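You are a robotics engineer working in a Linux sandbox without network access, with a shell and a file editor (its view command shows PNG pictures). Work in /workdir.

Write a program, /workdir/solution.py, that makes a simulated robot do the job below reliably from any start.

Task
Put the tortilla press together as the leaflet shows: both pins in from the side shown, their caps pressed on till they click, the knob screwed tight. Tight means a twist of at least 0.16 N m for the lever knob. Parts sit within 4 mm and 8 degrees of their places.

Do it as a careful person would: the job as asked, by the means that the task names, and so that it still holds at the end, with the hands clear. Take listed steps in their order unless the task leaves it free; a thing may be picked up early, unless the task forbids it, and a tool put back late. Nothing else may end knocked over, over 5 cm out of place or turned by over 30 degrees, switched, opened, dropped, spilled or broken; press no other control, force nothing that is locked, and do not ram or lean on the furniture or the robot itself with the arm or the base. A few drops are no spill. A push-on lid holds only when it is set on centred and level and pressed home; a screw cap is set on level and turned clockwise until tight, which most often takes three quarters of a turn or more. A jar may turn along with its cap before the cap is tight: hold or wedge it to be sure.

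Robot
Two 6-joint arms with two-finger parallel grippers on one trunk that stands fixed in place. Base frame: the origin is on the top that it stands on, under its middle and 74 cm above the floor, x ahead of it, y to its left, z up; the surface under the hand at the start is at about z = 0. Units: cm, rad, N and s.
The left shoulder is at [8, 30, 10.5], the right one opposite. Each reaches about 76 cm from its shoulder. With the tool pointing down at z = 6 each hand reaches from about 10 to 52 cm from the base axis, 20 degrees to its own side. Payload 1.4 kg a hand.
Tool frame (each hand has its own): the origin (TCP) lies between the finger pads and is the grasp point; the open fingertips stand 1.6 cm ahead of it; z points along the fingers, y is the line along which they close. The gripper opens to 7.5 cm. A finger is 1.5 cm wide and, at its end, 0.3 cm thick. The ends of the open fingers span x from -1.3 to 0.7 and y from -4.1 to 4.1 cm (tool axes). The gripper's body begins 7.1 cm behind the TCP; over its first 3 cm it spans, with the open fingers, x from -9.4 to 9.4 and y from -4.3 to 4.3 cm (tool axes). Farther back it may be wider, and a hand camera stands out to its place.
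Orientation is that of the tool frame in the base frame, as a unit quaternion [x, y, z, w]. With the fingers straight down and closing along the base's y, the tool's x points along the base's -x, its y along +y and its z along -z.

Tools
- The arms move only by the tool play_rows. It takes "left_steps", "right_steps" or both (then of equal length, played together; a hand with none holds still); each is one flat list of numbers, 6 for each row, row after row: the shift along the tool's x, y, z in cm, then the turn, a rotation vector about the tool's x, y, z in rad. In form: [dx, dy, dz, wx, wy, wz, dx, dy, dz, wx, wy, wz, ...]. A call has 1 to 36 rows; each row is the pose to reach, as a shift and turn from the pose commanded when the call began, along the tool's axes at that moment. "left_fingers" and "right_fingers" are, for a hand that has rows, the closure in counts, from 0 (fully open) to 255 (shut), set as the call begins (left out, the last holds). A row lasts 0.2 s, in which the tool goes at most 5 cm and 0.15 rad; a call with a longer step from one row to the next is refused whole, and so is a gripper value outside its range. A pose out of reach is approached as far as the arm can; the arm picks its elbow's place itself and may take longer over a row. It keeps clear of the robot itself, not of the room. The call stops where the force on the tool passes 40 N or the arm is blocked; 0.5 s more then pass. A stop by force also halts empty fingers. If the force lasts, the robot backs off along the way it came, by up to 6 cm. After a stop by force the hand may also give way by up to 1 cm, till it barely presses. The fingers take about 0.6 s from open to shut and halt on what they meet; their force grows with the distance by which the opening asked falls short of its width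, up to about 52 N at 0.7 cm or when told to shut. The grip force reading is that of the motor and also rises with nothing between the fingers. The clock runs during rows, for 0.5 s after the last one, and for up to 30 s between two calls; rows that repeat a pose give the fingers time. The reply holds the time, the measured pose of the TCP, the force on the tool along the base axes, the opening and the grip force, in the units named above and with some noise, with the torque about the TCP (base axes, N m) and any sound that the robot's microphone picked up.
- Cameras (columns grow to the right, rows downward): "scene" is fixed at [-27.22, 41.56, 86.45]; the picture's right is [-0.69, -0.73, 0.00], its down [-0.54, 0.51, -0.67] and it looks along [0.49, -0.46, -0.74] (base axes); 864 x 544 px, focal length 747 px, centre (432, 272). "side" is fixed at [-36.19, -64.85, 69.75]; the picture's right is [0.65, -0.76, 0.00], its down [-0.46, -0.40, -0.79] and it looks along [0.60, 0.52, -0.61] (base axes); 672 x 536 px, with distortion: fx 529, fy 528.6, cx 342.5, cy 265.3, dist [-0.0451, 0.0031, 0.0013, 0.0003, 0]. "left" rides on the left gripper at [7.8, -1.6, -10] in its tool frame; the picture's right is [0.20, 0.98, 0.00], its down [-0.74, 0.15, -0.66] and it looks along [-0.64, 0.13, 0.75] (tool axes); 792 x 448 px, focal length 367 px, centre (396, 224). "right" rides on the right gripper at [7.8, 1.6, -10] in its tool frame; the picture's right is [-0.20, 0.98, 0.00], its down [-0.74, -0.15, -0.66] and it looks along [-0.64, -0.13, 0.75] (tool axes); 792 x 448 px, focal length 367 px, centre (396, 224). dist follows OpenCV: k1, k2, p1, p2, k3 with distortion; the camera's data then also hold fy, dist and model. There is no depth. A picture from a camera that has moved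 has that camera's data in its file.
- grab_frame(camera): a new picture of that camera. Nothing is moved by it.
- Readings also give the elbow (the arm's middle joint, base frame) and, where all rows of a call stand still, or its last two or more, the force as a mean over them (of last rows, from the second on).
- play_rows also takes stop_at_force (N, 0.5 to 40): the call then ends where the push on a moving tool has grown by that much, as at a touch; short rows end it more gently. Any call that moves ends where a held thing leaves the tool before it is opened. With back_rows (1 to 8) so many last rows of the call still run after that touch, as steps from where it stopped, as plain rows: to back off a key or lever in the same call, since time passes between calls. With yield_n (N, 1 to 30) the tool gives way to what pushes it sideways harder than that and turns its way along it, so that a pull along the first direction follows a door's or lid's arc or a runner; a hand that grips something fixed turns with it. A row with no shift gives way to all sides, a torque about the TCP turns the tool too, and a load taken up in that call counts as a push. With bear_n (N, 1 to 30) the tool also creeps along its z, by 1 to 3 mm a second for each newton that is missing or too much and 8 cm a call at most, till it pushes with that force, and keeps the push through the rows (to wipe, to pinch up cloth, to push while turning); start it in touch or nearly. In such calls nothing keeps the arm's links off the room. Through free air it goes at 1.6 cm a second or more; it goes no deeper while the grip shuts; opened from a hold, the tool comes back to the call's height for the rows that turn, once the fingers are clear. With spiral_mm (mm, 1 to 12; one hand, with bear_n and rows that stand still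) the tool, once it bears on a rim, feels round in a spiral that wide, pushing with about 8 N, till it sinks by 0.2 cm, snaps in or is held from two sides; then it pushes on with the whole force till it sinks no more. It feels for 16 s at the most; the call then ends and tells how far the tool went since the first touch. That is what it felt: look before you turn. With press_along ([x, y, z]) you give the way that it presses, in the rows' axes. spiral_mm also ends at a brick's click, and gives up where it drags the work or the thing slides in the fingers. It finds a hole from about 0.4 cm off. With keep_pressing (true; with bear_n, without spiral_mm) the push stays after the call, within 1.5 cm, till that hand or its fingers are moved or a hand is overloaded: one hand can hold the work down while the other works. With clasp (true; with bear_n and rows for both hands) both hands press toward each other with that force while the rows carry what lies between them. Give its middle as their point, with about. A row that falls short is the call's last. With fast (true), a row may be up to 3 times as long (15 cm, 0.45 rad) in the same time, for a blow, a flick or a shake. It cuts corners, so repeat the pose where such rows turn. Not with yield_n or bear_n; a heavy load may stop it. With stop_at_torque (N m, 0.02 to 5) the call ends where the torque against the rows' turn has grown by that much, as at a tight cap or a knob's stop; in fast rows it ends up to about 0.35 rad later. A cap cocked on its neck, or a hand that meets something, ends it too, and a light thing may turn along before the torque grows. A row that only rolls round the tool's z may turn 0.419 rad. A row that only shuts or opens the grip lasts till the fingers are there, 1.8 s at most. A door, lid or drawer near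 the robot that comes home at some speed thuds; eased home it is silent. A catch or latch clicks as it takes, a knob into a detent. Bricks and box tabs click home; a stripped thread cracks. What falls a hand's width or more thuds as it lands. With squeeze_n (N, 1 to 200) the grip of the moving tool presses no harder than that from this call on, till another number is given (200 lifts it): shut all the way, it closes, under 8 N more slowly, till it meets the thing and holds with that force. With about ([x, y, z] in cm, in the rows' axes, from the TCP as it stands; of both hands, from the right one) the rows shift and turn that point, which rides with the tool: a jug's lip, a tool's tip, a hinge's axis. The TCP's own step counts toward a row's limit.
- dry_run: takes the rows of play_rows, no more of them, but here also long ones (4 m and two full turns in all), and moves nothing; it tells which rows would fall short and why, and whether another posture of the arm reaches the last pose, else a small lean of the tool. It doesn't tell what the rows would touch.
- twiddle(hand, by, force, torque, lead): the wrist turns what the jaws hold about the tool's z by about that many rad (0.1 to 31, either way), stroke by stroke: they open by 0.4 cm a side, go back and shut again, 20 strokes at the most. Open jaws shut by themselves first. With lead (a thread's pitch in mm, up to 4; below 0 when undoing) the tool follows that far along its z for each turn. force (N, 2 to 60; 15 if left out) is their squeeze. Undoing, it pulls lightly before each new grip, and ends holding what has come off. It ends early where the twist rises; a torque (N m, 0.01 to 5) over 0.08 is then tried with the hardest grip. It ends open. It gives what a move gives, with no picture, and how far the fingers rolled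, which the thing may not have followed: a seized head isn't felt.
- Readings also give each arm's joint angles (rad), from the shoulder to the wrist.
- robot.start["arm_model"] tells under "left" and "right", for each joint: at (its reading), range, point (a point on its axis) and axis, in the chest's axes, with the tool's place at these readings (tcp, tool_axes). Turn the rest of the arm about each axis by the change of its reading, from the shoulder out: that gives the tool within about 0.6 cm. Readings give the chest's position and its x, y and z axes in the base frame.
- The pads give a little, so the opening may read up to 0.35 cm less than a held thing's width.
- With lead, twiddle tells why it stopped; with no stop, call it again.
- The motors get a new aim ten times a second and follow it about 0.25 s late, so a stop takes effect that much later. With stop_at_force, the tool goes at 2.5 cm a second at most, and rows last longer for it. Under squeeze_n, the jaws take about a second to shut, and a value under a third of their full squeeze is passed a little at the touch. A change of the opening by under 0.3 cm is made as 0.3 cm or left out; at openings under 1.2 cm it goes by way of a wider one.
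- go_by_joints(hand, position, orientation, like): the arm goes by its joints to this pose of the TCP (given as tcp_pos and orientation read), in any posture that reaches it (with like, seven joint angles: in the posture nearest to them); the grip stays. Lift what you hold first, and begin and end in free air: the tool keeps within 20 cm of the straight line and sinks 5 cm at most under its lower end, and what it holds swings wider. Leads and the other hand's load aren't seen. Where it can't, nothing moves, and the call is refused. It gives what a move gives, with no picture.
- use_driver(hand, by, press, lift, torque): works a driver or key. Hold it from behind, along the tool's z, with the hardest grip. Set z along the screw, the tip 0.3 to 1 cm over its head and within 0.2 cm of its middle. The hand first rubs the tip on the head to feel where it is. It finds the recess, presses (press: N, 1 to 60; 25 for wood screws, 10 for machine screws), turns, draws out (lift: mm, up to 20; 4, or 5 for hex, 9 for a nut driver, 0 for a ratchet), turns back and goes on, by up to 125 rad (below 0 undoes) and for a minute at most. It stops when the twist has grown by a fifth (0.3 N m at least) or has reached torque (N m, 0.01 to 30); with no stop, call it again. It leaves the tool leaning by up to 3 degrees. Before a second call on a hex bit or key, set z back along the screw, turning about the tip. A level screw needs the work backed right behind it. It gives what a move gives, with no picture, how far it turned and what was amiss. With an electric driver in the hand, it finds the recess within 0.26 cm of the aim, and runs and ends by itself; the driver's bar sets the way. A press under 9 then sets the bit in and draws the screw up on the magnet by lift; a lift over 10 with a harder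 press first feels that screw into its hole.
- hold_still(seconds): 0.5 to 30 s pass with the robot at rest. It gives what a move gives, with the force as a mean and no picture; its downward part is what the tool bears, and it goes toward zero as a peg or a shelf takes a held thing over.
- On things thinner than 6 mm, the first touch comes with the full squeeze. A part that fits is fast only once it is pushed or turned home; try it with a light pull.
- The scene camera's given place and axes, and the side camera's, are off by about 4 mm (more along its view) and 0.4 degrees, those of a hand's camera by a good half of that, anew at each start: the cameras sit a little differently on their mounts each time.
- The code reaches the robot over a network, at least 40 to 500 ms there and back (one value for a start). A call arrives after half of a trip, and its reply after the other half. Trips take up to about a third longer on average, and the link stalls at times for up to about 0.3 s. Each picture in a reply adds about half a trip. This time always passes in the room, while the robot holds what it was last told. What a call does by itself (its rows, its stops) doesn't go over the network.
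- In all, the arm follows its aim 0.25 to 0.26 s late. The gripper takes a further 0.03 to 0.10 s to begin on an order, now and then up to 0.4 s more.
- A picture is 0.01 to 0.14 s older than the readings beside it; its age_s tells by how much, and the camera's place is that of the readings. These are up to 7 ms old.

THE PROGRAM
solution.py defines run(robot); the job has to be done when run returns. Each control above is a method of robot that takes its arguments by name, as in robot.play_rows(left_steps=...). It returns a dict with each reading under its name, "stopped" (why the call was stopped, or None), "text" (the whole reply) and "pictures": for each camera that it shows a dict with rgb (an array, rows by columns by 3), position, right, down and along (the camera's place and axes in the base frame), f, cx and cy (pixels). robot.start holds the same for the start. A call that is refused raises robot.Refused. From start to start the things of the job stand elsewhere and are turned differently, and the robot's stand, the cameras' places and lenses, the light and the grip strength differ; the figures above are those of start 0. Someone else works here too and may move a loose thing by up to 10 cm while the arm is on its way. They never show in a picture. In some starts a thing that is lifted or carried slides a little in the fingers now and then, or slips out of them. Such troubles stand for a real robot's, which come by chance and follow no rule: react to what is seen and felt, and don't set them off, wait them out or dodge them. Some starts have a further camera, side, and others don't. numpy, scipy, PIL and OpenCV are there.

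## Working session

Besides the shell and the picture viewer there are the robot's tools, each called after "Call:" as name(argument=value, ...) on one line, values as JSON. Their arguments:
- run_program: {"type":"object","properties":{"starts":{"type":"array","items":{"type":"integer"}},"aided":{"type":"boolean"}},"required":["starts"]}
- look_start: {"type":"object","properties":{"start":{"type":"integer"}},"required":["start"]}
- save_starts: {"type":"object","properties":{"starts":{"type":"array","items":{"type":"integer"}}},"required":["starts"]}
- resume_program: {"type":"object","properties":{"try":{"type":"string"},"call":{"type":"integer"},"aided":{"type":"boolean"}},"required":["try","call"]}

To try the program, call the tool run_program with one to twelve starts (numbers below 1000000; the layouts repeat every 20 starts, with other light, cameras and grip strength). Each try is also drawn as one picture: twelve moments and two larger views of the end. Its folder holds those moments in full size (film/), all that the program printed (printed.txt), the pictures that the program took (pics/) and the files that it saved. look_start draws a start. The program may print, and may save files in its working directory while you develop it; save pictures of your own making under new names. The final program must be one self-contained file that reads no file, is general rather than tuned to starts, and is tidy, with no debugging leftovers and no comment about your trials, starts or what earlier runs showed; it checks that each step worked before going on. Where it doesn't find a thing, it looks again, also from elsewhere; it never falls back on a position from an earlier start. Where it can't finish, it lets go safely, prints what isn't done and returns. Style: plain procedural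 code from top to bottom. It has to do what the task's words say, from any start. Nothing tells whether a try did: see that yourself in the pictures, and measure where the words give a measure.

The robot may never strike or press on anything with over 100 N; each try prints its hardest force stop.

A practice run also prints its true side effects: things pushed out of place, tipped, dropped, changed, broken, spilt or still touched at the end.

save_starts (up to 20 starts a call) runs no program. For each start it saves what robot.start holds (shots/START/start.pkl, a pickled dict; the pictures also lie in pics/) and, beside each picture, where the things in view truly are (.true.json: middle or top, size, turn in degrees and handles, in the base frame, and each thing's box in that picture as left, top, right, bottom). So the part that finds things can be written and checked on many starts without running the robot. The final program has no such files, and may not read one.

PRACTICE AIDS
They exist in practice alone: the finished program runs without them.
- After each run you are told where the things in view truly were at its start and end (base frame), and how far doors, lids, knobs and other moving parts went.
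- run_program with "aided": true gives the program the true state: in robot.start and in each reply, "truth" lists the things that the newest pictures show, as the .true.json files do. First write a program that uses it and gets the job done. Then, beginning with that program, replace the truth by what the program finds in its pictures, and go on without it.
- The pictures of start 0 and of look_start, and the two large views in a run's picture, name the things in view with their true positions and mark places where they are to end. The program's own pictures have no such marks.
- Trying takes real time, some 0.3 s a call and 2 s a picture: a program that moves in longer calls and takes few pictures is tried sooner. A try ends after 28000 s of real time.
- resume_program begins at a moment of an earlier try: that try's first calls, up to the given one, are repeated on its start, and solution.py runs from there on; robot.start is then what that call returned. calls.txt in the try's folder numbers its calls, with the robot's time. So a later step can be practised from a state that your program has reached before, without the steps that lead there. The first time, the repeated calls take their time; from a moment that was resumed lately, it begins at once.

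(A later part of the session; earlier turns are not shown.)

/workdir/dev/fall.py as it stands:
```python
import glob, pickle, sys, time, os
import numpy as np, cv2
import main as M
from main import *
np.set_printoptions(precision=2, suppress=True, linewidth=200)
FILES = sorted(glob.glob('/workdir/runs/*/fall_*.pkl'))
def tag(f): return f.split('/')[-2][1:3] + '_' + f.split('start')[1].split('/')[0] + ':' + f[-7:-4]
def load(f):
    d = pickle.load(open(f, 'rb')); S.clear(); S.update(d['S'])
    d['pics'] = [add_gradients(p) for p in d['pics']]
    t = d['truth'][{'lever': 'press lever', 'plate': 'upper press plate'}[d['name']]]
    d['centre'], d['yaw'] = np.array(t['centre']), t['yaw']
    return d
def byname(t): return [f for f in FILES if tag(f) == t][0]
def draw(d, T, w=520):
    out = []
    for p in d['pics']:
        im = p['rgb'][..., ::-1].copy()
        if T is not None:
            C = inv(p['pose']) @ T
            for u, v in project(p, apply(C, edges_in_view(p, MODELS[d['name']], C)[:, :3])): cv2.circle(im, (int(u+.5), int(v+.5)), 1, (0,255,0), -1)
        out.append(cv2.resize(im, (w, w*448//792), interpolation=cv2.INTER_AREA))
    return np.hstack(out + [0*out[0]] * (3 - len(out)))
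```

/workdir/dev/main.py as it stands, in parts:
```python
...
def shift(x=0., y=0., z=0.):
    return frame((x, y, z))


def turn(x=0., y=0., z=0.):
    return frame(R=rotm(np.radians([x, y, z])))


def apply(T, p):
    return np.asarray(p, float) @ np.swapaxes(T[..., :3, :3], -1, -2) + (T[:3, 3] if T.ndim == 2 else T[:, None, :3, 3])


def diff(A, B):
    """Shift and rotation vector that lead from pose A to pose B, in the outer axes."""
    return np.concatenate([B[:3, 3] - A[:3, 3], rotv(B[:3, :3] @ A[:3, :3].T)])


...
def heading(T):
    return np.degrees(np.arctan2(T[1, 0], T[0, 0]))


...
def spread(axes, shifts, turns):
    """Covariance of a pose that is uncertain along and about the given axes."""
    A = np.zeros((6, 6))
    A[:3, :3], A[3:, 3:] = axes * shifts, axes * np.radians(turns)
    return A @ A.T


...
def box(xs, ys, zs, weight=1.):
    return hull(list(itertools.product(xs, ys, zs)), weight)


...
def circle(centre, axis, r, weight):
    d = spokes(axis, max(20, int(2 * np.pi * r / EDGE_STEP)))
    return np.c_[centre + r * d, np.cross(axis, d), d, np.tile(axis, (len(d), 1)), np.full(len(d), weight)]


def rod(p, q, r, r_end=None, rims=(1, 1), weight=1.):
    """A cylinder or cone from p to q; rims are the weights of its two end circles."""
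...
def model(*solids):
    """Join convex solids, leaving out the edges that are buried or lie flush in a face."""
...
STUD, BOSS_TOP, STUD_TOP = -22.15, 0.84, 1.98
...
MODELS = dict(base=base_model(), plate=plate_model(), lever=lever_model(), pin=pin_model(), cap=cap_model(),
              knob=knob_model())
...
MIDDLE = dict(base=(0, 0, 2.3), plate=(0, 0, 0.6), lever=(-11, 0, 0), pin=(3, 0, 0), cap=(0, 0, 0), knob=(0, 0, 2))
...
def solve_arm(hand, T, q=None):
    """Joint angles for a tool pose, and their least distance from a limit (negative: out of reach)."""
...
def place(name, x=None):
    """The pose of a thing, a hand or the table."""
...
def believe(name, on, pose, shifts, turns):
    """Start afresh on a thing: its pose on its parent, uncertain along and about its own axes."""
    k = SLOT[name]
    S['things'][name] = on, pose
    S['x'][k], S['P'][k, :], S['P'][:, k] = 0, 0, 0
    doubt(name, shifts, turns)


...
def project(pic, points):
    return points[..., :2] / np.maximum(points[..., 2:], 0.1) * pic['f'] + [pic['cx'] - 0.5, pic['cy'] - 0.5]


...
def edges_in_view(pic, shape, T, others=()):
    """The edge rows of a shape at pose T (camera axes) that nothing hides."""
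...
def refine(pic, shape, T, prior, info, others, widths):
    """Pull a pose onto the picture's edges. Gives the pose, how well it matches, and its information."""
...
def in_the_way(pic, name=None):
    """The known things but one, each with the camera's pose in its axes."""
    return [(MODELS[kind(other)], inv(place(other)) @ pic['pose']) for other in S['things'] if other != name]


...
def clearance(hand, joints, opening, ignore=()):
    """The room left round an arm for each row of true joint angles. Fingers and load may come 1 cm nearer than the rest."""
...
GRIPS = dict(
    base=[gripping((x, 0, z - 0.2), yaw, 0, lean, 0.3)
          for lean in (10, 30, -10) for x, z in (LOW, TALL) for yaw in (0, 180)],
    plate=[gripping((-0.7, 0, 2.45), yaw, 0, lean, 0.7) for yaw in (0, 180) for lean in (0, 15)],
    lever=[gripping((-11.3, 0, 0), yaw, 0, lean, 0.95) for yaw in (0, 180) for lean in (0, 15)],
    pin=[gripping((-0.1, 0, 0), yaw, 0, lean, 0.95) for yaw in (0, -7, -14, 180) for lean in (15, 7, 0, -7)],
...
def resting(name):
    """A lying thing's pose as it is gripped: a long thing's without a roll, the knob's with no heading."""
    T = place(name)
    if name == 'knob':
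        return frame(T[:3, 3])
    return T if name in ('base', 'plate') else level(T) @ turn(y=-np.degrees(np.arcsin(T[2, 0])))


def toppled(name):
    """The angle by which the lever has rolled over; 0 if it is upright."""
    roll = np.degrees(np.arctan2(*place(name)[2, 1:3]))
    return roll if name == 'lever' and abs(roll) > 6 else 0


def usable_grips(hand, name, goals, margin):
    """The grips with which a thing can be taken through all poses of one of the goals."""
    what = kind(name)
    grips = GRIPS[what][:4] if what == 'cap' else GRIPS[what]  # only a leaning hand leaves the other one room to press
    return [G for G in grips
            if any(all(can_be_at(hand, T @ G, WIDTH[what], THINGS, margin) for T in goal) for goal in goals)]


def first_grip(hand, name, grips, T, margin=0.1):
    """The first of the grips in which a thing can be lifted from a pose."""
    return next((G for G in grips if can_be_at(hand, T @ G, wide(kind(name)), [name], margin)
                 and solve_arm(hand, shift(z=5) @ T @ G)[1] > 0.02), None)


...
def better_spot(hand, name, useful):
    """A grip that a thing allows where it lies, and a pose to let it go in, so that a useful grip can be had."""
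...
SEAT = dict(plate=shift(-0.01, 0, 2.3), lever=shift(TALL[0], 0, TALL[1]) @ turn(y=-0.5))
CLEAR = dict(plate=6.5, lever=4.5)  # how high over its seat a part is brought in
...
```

```bash
cd /workdir; sed -n 1,235p src/f_steps.py
```

```text
# ---------------------------------------------------------------- the base

WORK_X = 28.
WORK_PLAY = np.array([2.4, 3, 3.5, 8])  # of the base: along x, from the robot's middle, from the trays' middle, in heading


def base_way(sense):
    """Poses through which the base slides, turning one way or the other, to where both hands can work on it."""
    T, middle = place('base'), usual_area('base')[0][1]
    free = (S['trays']['left'][1, 3] - S['trays']['right'][1, 3]) / 2 - TRAY_HALF[1] - 2
    start, way = np.array([T[0, 3], T[1, 3], sense * (sense * heading(T) % 360)]), []
    for t in np.linspace(0, 1, 25):
        x, y, a = start + (np.array([WORK_X, 0, 0]) - start) * [min(1, 2 * t), t, t]
        spare = np.clip(free - max(8.25, 12 * abs(np.sin(np.radians(a))) + 2.6 * abs(np.cos(np.radians(a)))), 0, 5)
        way.append(shift(x, y + min(1, 4 * t) * (np.clip(y, middle - spare, middle + spare) - y)) @ turn(z=a))
    return way


def can_rise_from(hand, T, height, ignore):
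    return all(can_be_at(hand, shift(z=z) @ T, 7.5, ignore) for z in (0, height))


def set_out_base(slack=1.):
    """Slide the base by a hinge to between the hands, until the tall hinge is the far one, as in the leaflet."""
    for _ in range(4):
        x, y, _ = place('base')[:3, 3]
        misses = np.abs([x - WORK_X, y, y - usual_area('base')[0][1], heading(place('base'))])
        if (misses < slack * WORK_PLAY + (0, 5, 3, 0)).all():
            return
        for hand in HANDS:
            lay_down(hand)
        plans = []
        for sense, hand, (k, G) in itertools.product((1, -1), HANDS, enumerate(GRIPS['base'])):
            way, turning = base_way(sense), sense * heading(place('base')) % 360
            if turning < 220 and can_rise_from(hand, way[0] @ G, 5, ('base', 'plate', 'lever')):
                way = list(itertools.takewhile(lambda T: can_rise_from(hand, T @ G, 4, THINGS), way))
                plans.append(((25 - len(way)) * 10 + turning / 10 + k, sense, hand, k, way))
        if not plans or len(min(plans)[4]) < 4:
            raise RuntimeError('the base is out of reach')
        _, _, hand, k, way = min(plans)
        G = GRIPS['base'][k]
        park(OTHER[hand])
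        grasp(hand, 'base', G)
        stations = [solve_arm(hand, T @ G)[0] for T in way[1:]]
        if play({hand: rows(hand, stations + stations[-1:], 1)}):
            lag = diff(tool_pose(hand), way[-1] @ G) * (1, 1, 0, 0, 0, 1)
            beyond, margin = solve_arm(hand, moved(way[-1] @ G, 0.8 * lag))
            if margin > 0 and norm(beyond - stations[-1]) < 0.4:
                play({hand: rows(hand, [beyond, beyond], 1)})
        let_go(hand, spare=3)
        if not look_at_base(hand, (-0.2, 0.4 * SIDE[hand], 1)):
            find(hand, 'base')
    raise RuntimeError('the base did not come to its place')


# ---------------------------------------------------------------- the plate and the lever

SEAT = dict(plate=shift(-0.01, 0, 2.3), lever=shift(TALL[0], 0, TALL[1]) @ turn(y=-0.5))
CLEAR = dict(plate=6.5, lever=4.5)  # how high over its seat a part is brought in
KNUCKLE = dict(plate=(-10.2, 0, 1.05), lever=(0, 0, 0))
HINGE = {'plate': LOW, 'pin 1': LOW, 'cap 1': LOW, 'lever': TALL, 'pin 2': TALL, 'cap 2': TALL}


def on_axis(name, y=0.):
    """A point on the axis of a part's hinge, in the base's axes."""
    return np.array([HINGE[name][0], y, HINGE[name][1]])


def knuckle_miss(name):
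    return apply(relative(name, 'base'), KNUCKLE[name]) - on_axis(name)


def watch(hand, names, near=None, side=None, distance=15):
    """Observe things with a hand's camera; given a spot and a side in the base's axes, go and look from there."""
    if near is None:
        pic = snap(hand)
    else:
        spot = apply(place('base'), near)
        marks = {name: landmarks(name, None, spot, 8 if kind(name) == 'pin' else 4.5) for name in names}
        pic = view(hand, marks, place('base')[:3, :3] @ side, distance)
    return bool(pic) and all([observe(pic, name) for name in names])


def inspect(hand, names, near, sides, views=2):
    """Watch things from one side after the other, till enough views have shown them all."""
    good, k = 0, ARM_SLOT[OTHER[hand]] + PLAY
    S['P'][k, k] += 2 * ARM_SIGMA[PLAY] ** 2  # these views are to count more than the other hand's own
    for side in sides:
        good += watch(hand, names, near, side)
        if good == views:
            break
    if not good:
        raise RuntimeError(f'the {kind(names[-1])} and the base were not seen together')


def check_base(hand, T):
    """See from above a pose beside the base that the base is still there."""
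    travel(hand, chain(hand, raised(hand, solve_arm(hand, T)[0], 10.5))[0])
    if not watch(hand, ['base']) and not look_at_base(OTHER[hand], (0, -0.6 * SIDE[hand], 1)):
        raise RuntimeError('the base had moved')


def lower_knuckle(hand, name):
    """Lower a held part till its knuckle lies between the lugs and against the wall behind them."""
    helper, outward = OTHER[hand], np.sign(HINGE[name][0])

    def aim(x, y, z):
        return holding(name, place('base') @ shift(x * outward, y, z) @ SEAT[name])

    approach(hand, [aim(-0.4, 0, CLEAR[name]), aim(0, 0, 0)])
    watch(hand, [name])
    inspect(helper, ['base', name], on_axis(name) + (0, 0, 3), [(0.3 * outward, SIDE[helper], 1), (0, 0, 1)], 1)
    settle(hand, aim(-0.4, 0, 3), 0.2)
    inspect(helper, ['base', name], on_axis(name) + (0, 0, 1.5), [(outward, 0, 0.9), (0, 0.5 * SIDE[helper], 1)], 1)
    drift = 0
    for y in (0, 0, 0.12, -0.12, 0.24, -0.24):
        y -= drift
        settle(hand, aim(-0.4, y, 2.6), 0.08)
        creep(hand, *[joints_at(hand, aim(-0.4, y, z)) for z in (2.3, 1.9, 1.3)])
        drift = np.clip(knuckle_miss(name)[1] - y, -0.15, 0.15)
        trace('note', 'knuckle', y, knuckle_miss(name))
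        watch(hand, [name])
        watch(helper, ['base', name])
        trace('note', 'knuckle', y, knuckle_miss(name))
        if knuckle_miss(name)[2] < 1.6:
            break
    else:
        raise RuntimeError(f'the {name} did not go between the lugs')
    creep(hand, *[joints_at(hand, aim(x, y, z)) for x, z in ((-0.3, 0.15), (0.6, 0.05), (0.6, -0.3))])
    doubt('base', (0.1, 0.1, 0), (0, 0, 0.5))


def knuckle_seated(name):
    """Whether a part that was let go lies on its seat. If it isn't seen there, it is looked for close by."""
    helper, outward = OTHER[USER[name]], np.sign(HINGE[name][0])
    for doubts in (((0.25, 0.2, 0.1), (0.4, 0.5, 1.2)), (0.8, 4)):
        believe(name, 'base', SEAT[name], *doubts)
        if any(watch(helper, ['base', name], on_axis(name), (x, 0.7 * SIDE[helper], 1)) for x in (0.2 * outward, -0.5)):
            trace('note', 'seated', knuckle_miss(name))
            return knuckle_miss(name)[0] * outward > -0.2 and knuckle_miss(name)[2] < 0.5
    lose(name, 'is not on the base')


def fit_hinged(name):
    if parent(name) == 'base' and knuckle_seated(name):
        return
    pick_up(name, [[place('base') @ shift(z=z) @ SEAT[name] for z in (0, CLEAR[name])]])
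    lower_knuckle(USER[name], name)
    let_go(USER[name], 'base')
    if not knuckle_seated(name):
        raise RuntimeError(f'the {name} is not in line with its hinge')


# ---------------------------------------------------------------- the pins

PIN_HOME = PIN_TIP - HEAD  # how far a pin's tip is past the first lug's face when its head touches that
FEELING = np.array([(0, 0)] + [(r * np.cos(a), r * np.sin(a)) for r, n in ((1, 6), (2, 10))
                               for a in np.arange(n) * 2 * np.pi / n + np.pi / 2])


def pin_seat(name, depth=PIN_HOME, off=(0, 0)):
    """A pin's pose on the base with its tip so deep in the hinge."""
    return shift(*on_axis(name, depth - LUG_OUT - PIN_TIP) + (off[0], 0, off[1])) @ turn(z=90)


def pin_tip(name):
    """Where a pin's tip is from the mouth of its bore, in the base's axes."""
    return apply(relative(name, 'base'), (PIN_TIP, 0, 0)) - on_axis(name, -LUG_OUT)


def rolled(seats):
    return [[place('base') @ T @ turn(x=roll) for T in seats] for roll in ROLLS]


def best_roll(name, seats):
    """The turn of a held round part about its axis that leaves the arm's joints most room at some seats."""
    room = [min(0.45, *(solve_arm(parent(name), holding(name, T))[1] for T in poses)) for poses in rolled(seats)]
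    return turn(x=ROLLS[np.argmax(np.array(room) - np.abs(ROLLS) / 200)])


def ease_grip(name):
    """Let a pin that binds line itself up in its bore, and grip it anew. Gives how far it is off the axis."""
    relax('right')
    set_fingers('right', WIDTH['pin'] + 0.6)
    set_fingers('right', 0)
    head = relative(name, 'base')
    straightened = frame(head[:3, 3], rotm(np.cross(head[:3, 0], (0, 1, 0)) * (1, 0, 0)) @ head[:3, :3])
    believe(name, 'right', inv(tool_pose('right')) @ place('base') @ straightened, (0.1, 0.03, 0.1), (0.5, 1, 0.5))
    return pin_tip(name)[::2]


def fit_pin(name):
    """Line a pin up with its bore, feel for the mouth, and slide the pin as far in as the fingers allow."""
    seats = [pin_seat(name, -2), pin_seat(name, 5.5)]
    if parent(name) == 'base':
        return
    pick_up(name, rolled(seats))
    roll = best_roll(name, seats)

    def aim(depth, off=(0, 0)):
        return holding(name, place('base') @ pin_seat(name, depth, off) @ roll)

    check_base('right', aim(-2))
    approach('right', [aim(-2), aim(5.5), aim(5.5, (0, 4))])
    watch('right', ['base'])
    settle('right', aim(-1), 0.2)
    inward = -np.sign(HINGE[name][0])
    inspect('left', ['base', name], on_axis(name, -LUG_OUT), [(inward, 0.2, 0.7), (0, 0.5, 1), (-inward, 0.5, 1)])
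    for off in 0.14 * FEELING:
        settle('right', aim(-0.4, off), 0.08)
        creep('right', *[joints_at('right', aim(depth, off)) for depth in (0.15, 0.9)])
        trace('note', 'feel', np.array(off), pin_tip(name))
        if pin_tip(name)[1] > 0.5 and watch('left', ['base']) and pin_tip(name)[1] > 0.5:
            break
    else:
        raise RuntimeError('the pin did not find its bore')
    off, wiggles = pin_tip(name)[::2], 0
    while pin_tip(name)[1] < 4.85:
        depth = pin_tip(name)[1]
        T = aim(min(depth + 1.4, 5.6), off + 0.25 * FEELING[wiggles])
        creep('right', joints_at('right', T))
        seen = watch('left', ['base'])
        trace('note', 'push', wiggles, pin_tip(name), np.degrees(diff(aim(0), tool_pose('right'))[3:]))
        wiggles = wiggles + 1 if pin_tip(name)[1] < depth + 0.4 else 0
        if wiggles > 8 or not seen:
            raise RuntimeError('the pin stuck in its hinge')
        if norm(pin_tip(name)[::2]) > 0.7:
            raise RuntimeError('the pin went past its hinge')
        if wiggles == 1 and depth > 2:
            off = ease_grip(name)
    let_go('right', 'base', 1.4)
    believe(name, 'base', pin_seat(name, pin_tip(name)[1]), (0.3, 0.03, 0.03), 0.3)
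    if not any(watch('right', ['base', name], on_axis(name, -LUG_OUT - 2), (x, -0.4, 1)) for x in (0, -0.7, 0.7)):
        lose(name, 'is not in its hinge')
```

```bash
cd /workdir; for d in runs/024_*; do echo "== $d"; grep -E "DROP|HELD|GAVE UP|TROUBLE" $d/log.txt | grep -v slipped | sed -E 's/ +/ /g' | cut -c1-90 | tail -12; done
```

```text
== runs/024_start0
181 383s HELD lever 1 after 0 gap 1.36 yaw 0.00 believed 0.44 wall 280
184 390s DROP lever 1.08 1.47 [-0.57 0.12 10.27]
209 457s HELD lever 2 after 0 gap 1.36 yaw -3.00 believed -2.97 wall 444
211 461s DROP lever 0.60 46.61 [-0.72 -0.30 11.44]
262 614s HELD lever 3 after 0 gap 1.36 yaw -16.00 believed -15.24 wall 825
264 620s DROP lever 1.06 -4.53 [-0.67 -0.29 10.08]
303 782s TROUBLE the lever cannot be gripped where it lies
341 902s TROUBLE the base was not found
358 953s TROUBLE the lever cannot be gripped where it lies
396 1048s TROUBLE the base was not found
405 1073s TROUBLE the lever cannot be gripped where it lies
477 1314s HELD lever 4 after 3 gap 1.36 yaw -15.00 believed -14.45 wall 2231
== runs/024_start12
121 230s HELD lever 0 after 0 gap 1.37 yaw -5.00 believed -7.53 wall 26
124 239s DROP lever 1.01 46.07 [-1.13 -0.96 10.46]
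211 683s TROUBLE the lever was not found
303 1073s TROUBLE the lever was not found
348 1273s TROUBLE the lever cannot be gripped where it lies
359 1316s TROUBLE the lever cannot be gripped where it lies
395 1405s GAVE UP 1
== runs/024_start13
101 219s HELD lever 0 after 0 gap 1.36 yaw 1.00 believed 0.69 wall 32
103 226s DROP lever 0.44 46.46 [4.37 -16.03 8.98]
165 539s TROUBLE the lever was not where it had been seen
261 894s HELD lever 1 after 1 gap 1.36 yaw 0.00 believed 0.08 wall 1604
303 987s HELD lever 2 after 0 gap 1.36 yaw 0.00 believed 0.08 wall 1737
== runs/024_start3
219 517s DROP lever 1.13 49.22 [-0.65 -0.47 11.25]
270 678s HELD lever 4 after 0 gap 1.35 yaw 75.00 believed 74.82 wall 1054
272 685s DROP lever 0.83 48.19 [-1.99 1.06 10.97]
324 845s HELD lever 5 after 0 gap 1.35 yaw 76.00 believed 75.62 wall 1392
325 849s DROP lever 0.65 0 [-4.90 3.36 8.76]
392 1014s HELD lever 6 after 1 gap 1.36 yaw 14.00 believed 13.13 wall 1689
395 1022s DROP lever 0.69 5.76 [4.19 4.85 15.10]
410 1057s TROUBLE the lever cannot be gripped where it lies
422 1101s TROUBLE the lever cannot be gripped where it lies
434 1147s TROUBLE the lever cannot be gripped where it lies
446 1191s TROUBLE the lever cannot be gripped where it lies
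450 1213s GAVE UP 7
== runs/024_start4
154 371s HELD lever 1 after 0 gap 1.37 yaw 0.00 believed -0.30 wall 176
156 377s DROP lever 0.63 -1.54 [1.96 -5.63 9.30]
198 482s HELD lever 2 after 0 gap 1.37 yaw 181.00 believed 0.46 wall 391
200 488s DROP lever 0.86 2.17 [-0.44 -1.03 10.02]
354 994s TROUBLE the lever could not be turned to a good grip
377 1053s HELD lever 3 after 1 gap 1.37 yaw 150.00 believed 150.50 wall 1627
380 1062s DROP lever 1.03 49.54 [-0.91 -0.13 11.43]
412 1156s TROUBLE the lever cannot be gripped where it lies
432 1235s TROUBLE the fingers met something at the lever
453 1300s TROUBLE the fingers met something at the lever
473 1365s TROUBLE the fingers met something at the lever
477 1372s GAVE UP 4
== runs/024_start6
109 259s HELD lever 0 after 0 gap 1.36 yaw 0.00 believed 0.21 wall 32
111 266s DROP lever 0.57 49.24 [2.95 -8.13 9.92]
138 355s TROUBLE the fingers met something at the lever
217 799s TROUBLE the lever was not found
296 1157s TROUBLE the lever was not found
308 1192s TROUBLE the lever cannot be gripped where it lies
312 1224s GAVE UP 1
== runs/024_start8
102 229s HELD lever 0 after 0 gap 1.36 yaw 0.00 believed -1.59 wall 30
104 238s DROP lever 0.99 0 [-0.88 -0.15 10.62]
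161 419s TROUBLE the lever cannot be gripped where it lies
172 476s TROUBLE the lever cannot be gripped where it lies
184 538s TROUBLE the lever cannot be gripped where it lies
196 600s TROUBLE the lever cannot be gripped where it lies
199 632s GAVE UP 1
== runs/024_start9
141 344s HELD lever 0 after 0 gap 1.39 yaw -3.00 believed -3.85 wall 36
143 350s DROP lever 0.38 -24.43 [7.12 -14.68 9.03]
167 421s TROUBLE the lever cannot be gripped where it lies
200 622s TROUBLE the lever cannot be gripped where it lies
250 910s TROUBLE the lever cannot be gripped where it lies
345 1278s HELD lever 1 after 3 gap 1.39 yaw 181.00 believed -0.39 wall 2080
```

```bash
cd /workdir; sed -n 1,212p src/b_state.py | grep -n -A14 -E "^def (believe|doubt|place|relative|floor_at|body_balls|solve_arm|parent|held_by)" | cut -d- -f2- | cut -c1-140 | head -150
```

```text
24:def solve_arm(hand, T, q=None):
    """Joint angles for a tool pose, and their least distance from a limit (negative: out of reach)."""
    arm = S[hand]
    if q is None:
        wrist = apply(T, (-4.4, 0, -16.5)) - arm['point'][0]
        q = np.array([np.arctan2(wrist[1], wrist[0]) * arm['axis'][0][2], 0.2, 1.7, 1.1, 1.57, 0.])
        F, axes, _ = chain(hand, q)
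        q[5] = diff(F, T)[3:] @ axes[5]
    q = np.array(q, float)
    for _ in range(20):
        F, axes, points = chain(hand, q)
        error = diff(F, T)
        if np.abs(error).max() < 1e-4:
            q[5] = (q[5] + np.pi) % (2 * np.pi) - np.pi
            read = q - joint_errors(hand, q, S['x'])
-
120:def parent(name):
    return S['things'][name][0] if name in S['things'] else None


124:def place(name, x=None):
    """The pose of a thing, a hand or the table."""
    x = S['x'] if x is None else x
    if name == 'table':
        return np.eye(4)
    if name in HANDS:
        return tool_pose(name, x)
    on, pose = S['things'][name]
    return place(on, x) @ moved(pose, x[SLOT[name]])


135:def relative(name, to):
    return inv(place(to)) @ place(name)


139:def believe(name, on, pose, shifts, turns):
    """Start afresh on a thing: its pose on its parent, uncertain along and about its own axes."""
    k = SLOT[name]
    S['things'][name] = on, pose
    S['x'][k], S['P'][k, :], S['P'][:, k] = 0, 0, 0
    doubt(name, shifts, turns)


147:def doubt(name, shifts, turns):
    """Make a thing's pose less certain; it may have turned about its middle or about the fingers that hold it."""
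    T = relative(name, parent(name))
    pivot = (0, 0, 0.7) if parent(name) in HANDS else apply(T, MIDDLE[kind(name)])
    A = np.eye(6)
    A[:3, 3:] = np.cross(np.eye(3), T[:3, 3] - pivot).T
    S['P'][np.ix_(SLOT[name], SLOT[name])] += A @ spread(T[:3, :3], shifts, turns) @ A.T


def predict(pose_of, slots):
    """A pose that depends on the filter's state, its derivative and its covariance."""
    T, J = pose_of(S['x']), np.zeros((6, len(S['x'])))
    for k in slots:
        x = S['x'].copy()
        x[k] += 1e-6
-
185:def held_by(hand):
    return next((name for name in S['things'] if parent(name) == hand), None)


189:def floor_at(p):
    inside = any((np.abs(apply(inv(T), [p[0], p[1], 0])[:2]) < TRAY_HALF + 0.7).all() for T in S['trays'].values())
    return TRAY_FLOOR if inside else 0.


FINGER_BALLS, HAND_BALLS, SHOULDER_BALLS = np.arange(6), np.arange(17), np.r_[18:25, 33, 34]


197:def body_balls(hand, q, opening):
    """Balls (x, y, z, radius) that cover the fingers, the hand and the arm, for one or many rows of joint angles."""
    T, _, joints = chain(hand, q)
    finger = [(0, 0.15, 1, 0.65), (-0.6, 0.3, -0.6, 1.3), (-1.4, 0.7, -3, 2),
              (-1, 1.2, -5.6, 2), (-4.4, 1.2, -5.8, 2), (-7.6, 1.2, -6.8, 2)]
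    tool = np.array([(x, s * (opening / 2 + y), z, r) for x, y, z, r in finger for s in (1, -1)]
                    + [(8.7, -1.8 * SIDE[hand], -11.2, 2), (4, -SIDE[hand], -12.5, 1.5),
                       (-4.4, 0, -9.5, 4.8), (-4.4, 0, -13.5, 4.2), (-4.4, 0, -17.5, 3.5)])
    e = np.eye(6)
    links = [e[k] + (e[k + 1] - e[k]) * t for k in (1, 2) for t in np.linspace(0.15, 1, 7)]
    centres = np.concatenate([apply(T, tool[:, :3]), np.array([e[4], *links, e[2], e[1], e[0]]) @ joints], -2)
    centres[..., 17, :] += 0.35 * (centres[..., 17, :] - centres[..., 16, :])
    radii = np.r_[tool[:, 3], 4.6, [4.3] * 14, 6, 5, 5]
    return np.concatenate([centres, np.broadcast_to(radii[:, None], centres[..., :1].shape)], -1)
```

```bash
cd /workdir/dev; export OMP_NUM_THREADS=1; cat > g1.py <<'E'
from fall import *
R = [r for r in pickle.load(open('../tmp/f3.pkl', 'rb')) if r[1] > 0.54]
seen = []
for t, s, T, err, *_ in R:
    if any(norm(diff(T, o)[:3]) < 1 and t[:5] == u[:5] for u, o in seen): continue
    seen.append((t, T))
    d = load(byname(t)); name, hand = 'lever', 'right'
    believe(name, 'table', T, 0.2, 1.5)
    goals = [[place('base') @ shift(z=z) @ SEAT[name] for z in (0, CLEAR[name])]]
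    useful = usable_grips(hand, name, goals, 0.1)
    t0 = time.process_time()
    G = first_grip(hand, name, useful, resting(name))
    res = 'direct'
    if G is None or toppled(name):
        try:
            out = better_spot(hand, name, useful); G, spot = out[-2:]
            res = 'via %s h%d G.x %.1f %s' % (apply(spot, MIDDLE[name])[:2].round(), heading(spot), G[0, 3], out[0] if len(out) > 2 else '')
        except RuntimeError as e:
            res = 'FAIL ' + ' '.join('%.2f/%.1f' % (solve_arm(hand, resting(name) @ G)[1], clearance(hand, [solve_arm(hand, resting(name) @ G)[0]], 4, ['left', name])[0]) for G in GRIPS[name][:4])
    print(t, apply(T, MIDDLE[name]).round(1), 'h%d r%d p%d' % (heading(T), toppled(name), np.degrees(np.arcsin(T[2, 0]))), res, '%.1fs' % (time.process_time() - t0))
E
python3 g1.py
```

```text
24_0:044 [ 34.8 -24.3   0.7] h0 r0 p0 via [ 35. -22.] h0 G.x -11.3  0.0s
24_0:053 [27.8 -4.4  6.7] h-3 r0 p0 direct 0.0s
24_0:060 [28.4 -4.5  7. ] h-1 r24 p3 via [ 22. -15.] h-14 G.x -11.5  0.7s
24_0:065 [ 22.1 -15.2   1.1] h-15 r0 p0 direct 0.0s
24_13:038 [ 31.8 -15.    1.3] h1 r-91 p0 via [ 32. -17.] h0 G.x -11.3  0.0s
24_13:070 [ 31.9 -17.9   0.9] h0 r0 p-1 direct 0.0s
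24_3:056 [27.2 -0.1  7. ] h-2 r0 p2 direct 0.0s
24_3:063 [26.3 -0.5  6.5] h0 r0 p0 direct 0.0s
24_3:077 [24.5  7.3  3.9] h-27 r-98 p10 via [13.  9.] h75 G.x -11.3  1.2s
24_3:082 [13.6  9.3  1.1] h74 r0 p0 direct 0.0s
24_3:089 [24.6  3.5  4.6] h8 r0 p-5 via [21. 10.] h14 G.x -11.3  0.3s
24_3:094 [11.9  9.9  1.2] h75 r0 p0 direct 0.0s
24_3:101 [22.5  3.3  4.8] h23 r0 p-5 via [18.  9.] h14 G.x -11.3  0.3s
24_3:109 [18.6  9.5  1.1] h13 r0 p0 direct 0.0s
24_3:116 [34.3 14.8  1.9] h-3 r0 p-5 FAIL -1.00/0.5 -1.00/0.6 -1.00/0.4 -1.00/0.6 0.1s
24_4:045 [ 31.4 -21.1   0.8] h0 r0 p0 direct 0.0s
24_4:052 [ 29.7 -15.8   1.4] h8 r179 p-4 via [ 34. -22.] h0 G.x -11.5  0.6s
24_4:071 [26.9 -6.8  7.5] h2 r-169 p7 via [ 25. -17.] h0 G.x -11.3  0.6s
24_4:076 [ 24.5 -17.2   1.5] h0 r179 p-3 via [ 19. -21.] h14 G.x -11.5  0.5s
24_4:081 [ 18.6 -24.6   2.6] h2 r173 p-1 via [ 15. -13.] h135 G.x -11.3  1.3s
24_4:086 [ 14.  -11.6   1.8] h138 r135 p0 via [ 16. -14.] h135 G.x -11.3  0.2s
24_4:091 [ 15.5 -13.6   1.7] h134 r86 p1 via [ 20. -16.] h150 G.x -11.3  0.5s
24_4:097 [ 19.  -16.7   0.9] h150 r0 p1 direct 0.0s
24_4:111 [22.5  3.8  1.7] h-1 r-91 p0 FAIL 0.49/0.1 0.64/0.2 0.13/0.4 -0.00/0.2 2.7s
24_6:042 [32.  -5.9  2.1] h8 r91 p-1 FAIL 0.44/0.5 0.73/0.6 -0.38/0.5 -0.48/0.6 1.5s
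24_8:053 [ 12.1 -23.4   2. ] h-13 r0 p4 FAIL 0.41/-2.1 0.37/-2.9 0.32/-3.7 0.15/-4.0 0.0s
24_9:063 [ 34.7 -18.6   1.4] h-4 r-132 p0 via [ 35. -17.] h0 G.x -11.3  0.0s
24_9:126 [ 36.2 -28.    1.6] h0 r179 p-4 via [ 36. -28.] h0 G.x -11.3  0.0s
```

```bash
cd /workdir; awk '$1>=102 && $1<=162' runs/024_start8/log.txt | sed -E 's/ +/ /g' | grep -vE "fingers right|settle|match" | cut -c1-170 | head -70
```

```text
102 229s obs p34 r lever 0.79/0.79 sur 0 d 0.02 0.5 r 14 err[-1.22 -0.59 0.01] yaw -1.6
102 229s HELD lever 0 after 0 gap 1.36 yaw 0.00 believed -1.59 wall 30
104 238s DROP lever 0.99 0 [-0.88 -0.15 10.62]
106 241s TROUBLE the lever slipped out of the right hand
111 249s fingers left 0.63 [0.30 -0.35 -0.25] [0.17 -0.12 -0.03]
111 249s obs p35 l base 0.52/0.52 sur 3 d 0.27 0.7 r 28 err[-0.20 -0.41 0.04] yaw -2.0
120 273s KEEP fall_038.pkl
120 273s fell 0.24 [36.90 -5.55 7.57] [-0.08 0.99 0.14] -1.97
128 304s KEEP fall_043.pkl
128 304s fell 0.29 [44.98 -53.26 3.17] [-0.01 0.07 1.00] -1.43
136 342s KEEP fall_048.pkl
136 342s fell 0.46 [37.25 -5.46 7.97] [0.04 0.43 -0.90] -1.15
136 342s obs p48 r lever 0.70/0.70 sur 1 d 0.19 1.0 r 20 err[-0.09 -0.80 -0.65] yaw 0.6
139 364s obs p49 r lever 0.47/0.49 sur 4 d 0.27 0.6 r 18 err[-0.02 -0.77 -0.77] yaw 0.3
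141 367s obs p50 r lever 0.54/0.55 sur 2 d 0.13 0.3 r 16 err[0.02 -0.76 -0.81] yaw 0.4
145 376s grasp right lever [-0.22 0.05 -0.39] [-149.17 -0.26 39.52] gap 1.38 50.50
152 392s play ['right'] {} ['right hand out of reach, approached as far as the arm can: row 3 (row 3: joint 4 at its end (1 is at the shoulder); short by 0.8 cm and 0.035
161 419s KEEP fall_053.pkl
161 419s fell 0.49 [23.15 -26.01 3.05] [0.08 0.07 0.99] -13.44
161 419s obs p53 r lever 0.63/0.63 sur 6 d 0.25 2.8 r 31 err[-1.01 -0.11 -0.21] yaw -1.9
161 419s TROUBLE the lever cannot be gripped where it lies
```

```bash
cd /workdir; awk '$1>=145 && $1<=158' runs/024_start8/log.txt | sed -E 's/ +/ /g' | cut -c1-260; cd dev; cat > g2.py <<'E'
from fall import *
R = {r[0]: r for r in pickle.load(open('../tmp/f3.pkl', 'rb'))}
ims = []
for t in sys.argv[1:]:
    d = load(byname(t)); ims.append(draw(d, R[t][2], 440))
cv2.imwrite('../tmp/s.png', np.vstack(ims))
E
python3 g2.py 24_8:048 24_8:053 24_4:111 24_3:116
```

```text
145 376s grasp right lever [-0.22 0.05 -0.39] [-149.17 -0.26 39.52] gap 1.38 50.50
152 392s play ['right'] {} ['right hand out of reach, approached as far as the arm can: row 3 (row 3: joint 4 at its end (1 is at the shoulder); short by 0.8 cm and 0.035 rad)']
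156 400s fingers right 0.64 [0.06 0.01 -0.04] [-0.05 -0.08 0.09]
```

View /workdir/tmp/s.png

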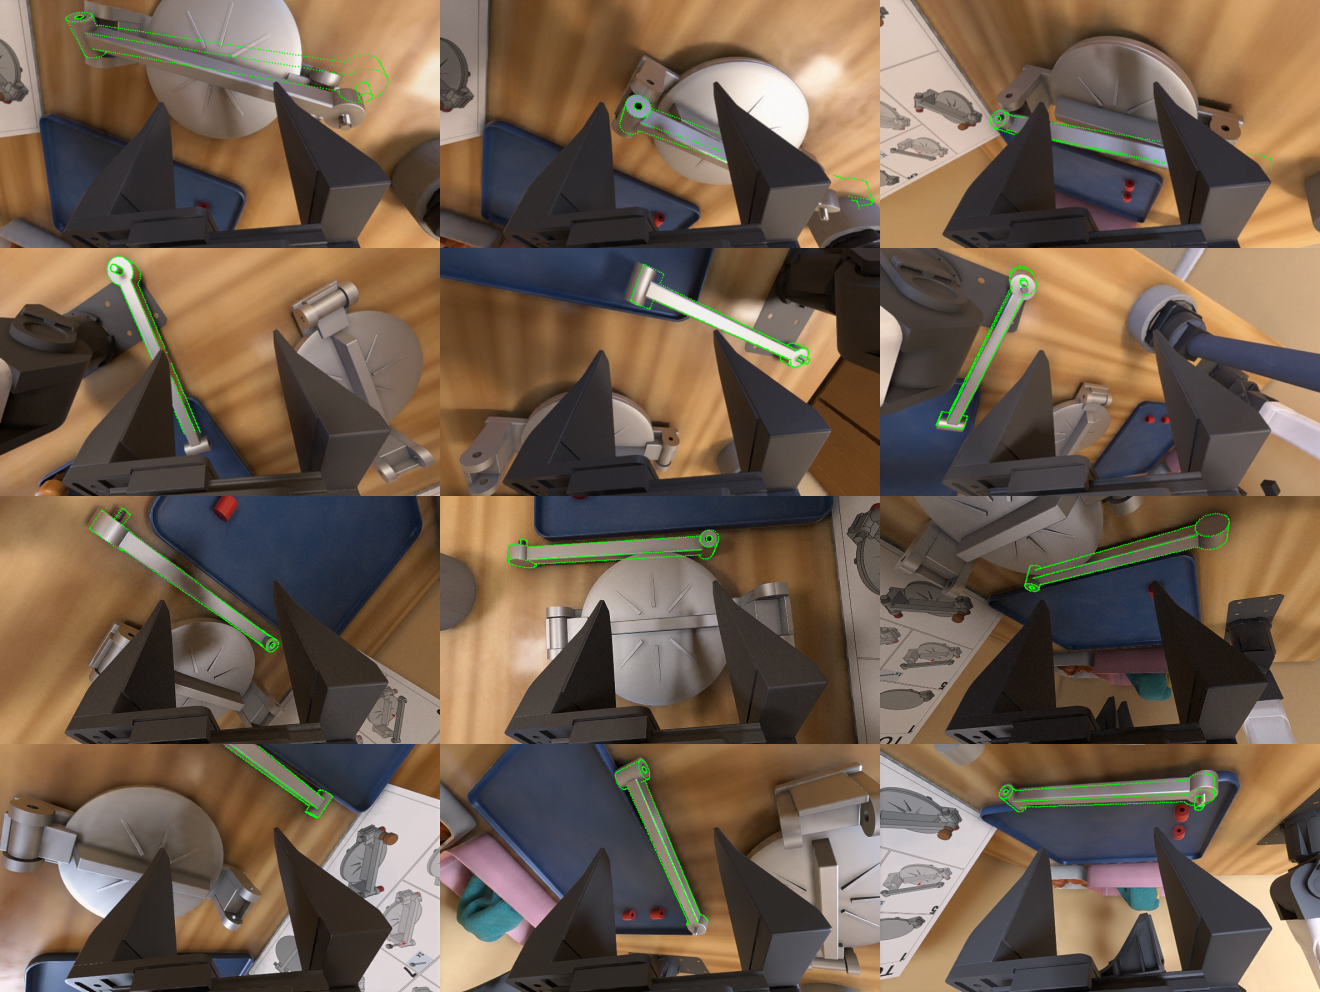

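```bash
cd /workdir/dev; export OMP_NUM_THREADS=1; cat > g3.py <<'E'
from fall import *
R = [r for r in pickle.load(open('../tmp/f3.pkl', 'rb')) if r[1] > 0.54]
STUDM = model(rod((STUD, 0, BOSS_TOP), (STUD, 0, STUD_TOP), 0.36))
BOSS = model(box((STUD, STUD + 5), (-0.7, 0.7), (-0.79, 0.79), 0.3), rod((STUD, 0, -0.88), (STUD, 0, 0.88), 1.39))
def stud_seen(pics, T):
    total = 0
    for pic in pics:
        C = inv(pic['pose']) @ T
        info = inv(spread(np.eye(3), 0.25, 1))
        C = refine(pic, MODELS['lever'], C, C, info, in_the_way(pic, 'lever'), (4, 2.2, 1.5))[0]
        others = in_the_way(pic, 'lever') + [(MODELS['lever'], inv(C))]
        n = len(edges_in_view(pic, STUDM, C, others))
        if n >= 12:
            total += n / 40 * (refine(pic, STUDM, C, C, 1e9 * np.eye(6), others, (2,))[1] - 0.3)
    return total
out = []
for t, s, T, err, *_ in R:
    d = load(byname(t))
    a, b = stud_seen(d['pics'], T), stud_seen(d['pics'], T @ turn(x=180))
    if b > a: T = T @ turn(x=180)
    crops = []
    for p in d['pics']:
        C = inv(p['pose']) @ T
        u, v = project(p, apply(C, (STUD, 0, 0))); k = 3.0 * p['f'] / apply(C, (STUD, 0, 0))[2] / 55
        im = cv2.warpAffine(p['rgb'][..., ::-1].copy(), np.array([[k, 0, u - 55 * k], [0, k, v - 55 * k]]), (110, 110), flags=cv2.INTER_CUBIC | cv2.WARP_INVERSE_MAP)
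        uu, vv = (project(p, apply(C, (STUD, 0, STUD_TOP))) - (u, v)) / k + 55
        cv2.circle(im, (int(uu), int(vv)), 2, (0, 255, 0), -1); crops.append(im)
    im = np.hstack(crops); cv2.putText(im, '%s %.2f %.2f r%d%s' % (t[3:], max(a, b), min(a, b), np.degrees(np.arctan2(*T[2, 1:3])), '*' * int(b > a)), (2, 12), 0, 0.45, (0, 255, 255), 1)
    out.append((abs(a - b), im))
out.sort(key=lambda o: o[0]); print(np.array([o[0] for o in out]))
ims = [o[1] for o in out[:28]]
cv2.imwrite('../tmp/s.png', np.vstack([np.hstack(ims[k:k + 4]) for k in range(0, 28, 4)]))
E
python3 g3.py
```

```text
[0.1  0.14 0.16 0.16 0.21 0.25 0.27 0.3  0.31 0.33 0.37 0.38 0.39 0.39 0.41 0.42 0.42 0.42 0.43 0.44 0.44 0.45 0.46 0.46 0.46 0.47 0.47 0.47 0.48 0.49 0.49 0.49 0.51 0.51 0.52 0.53 0.54 0.54 0.54
 0.55 0.58 0.59 0.61 0.62 0.65 0.66 0.7  0.7  0.71 0.73 0.73 0.73 0.75 0.76 0.8  0.81 0.81]
```

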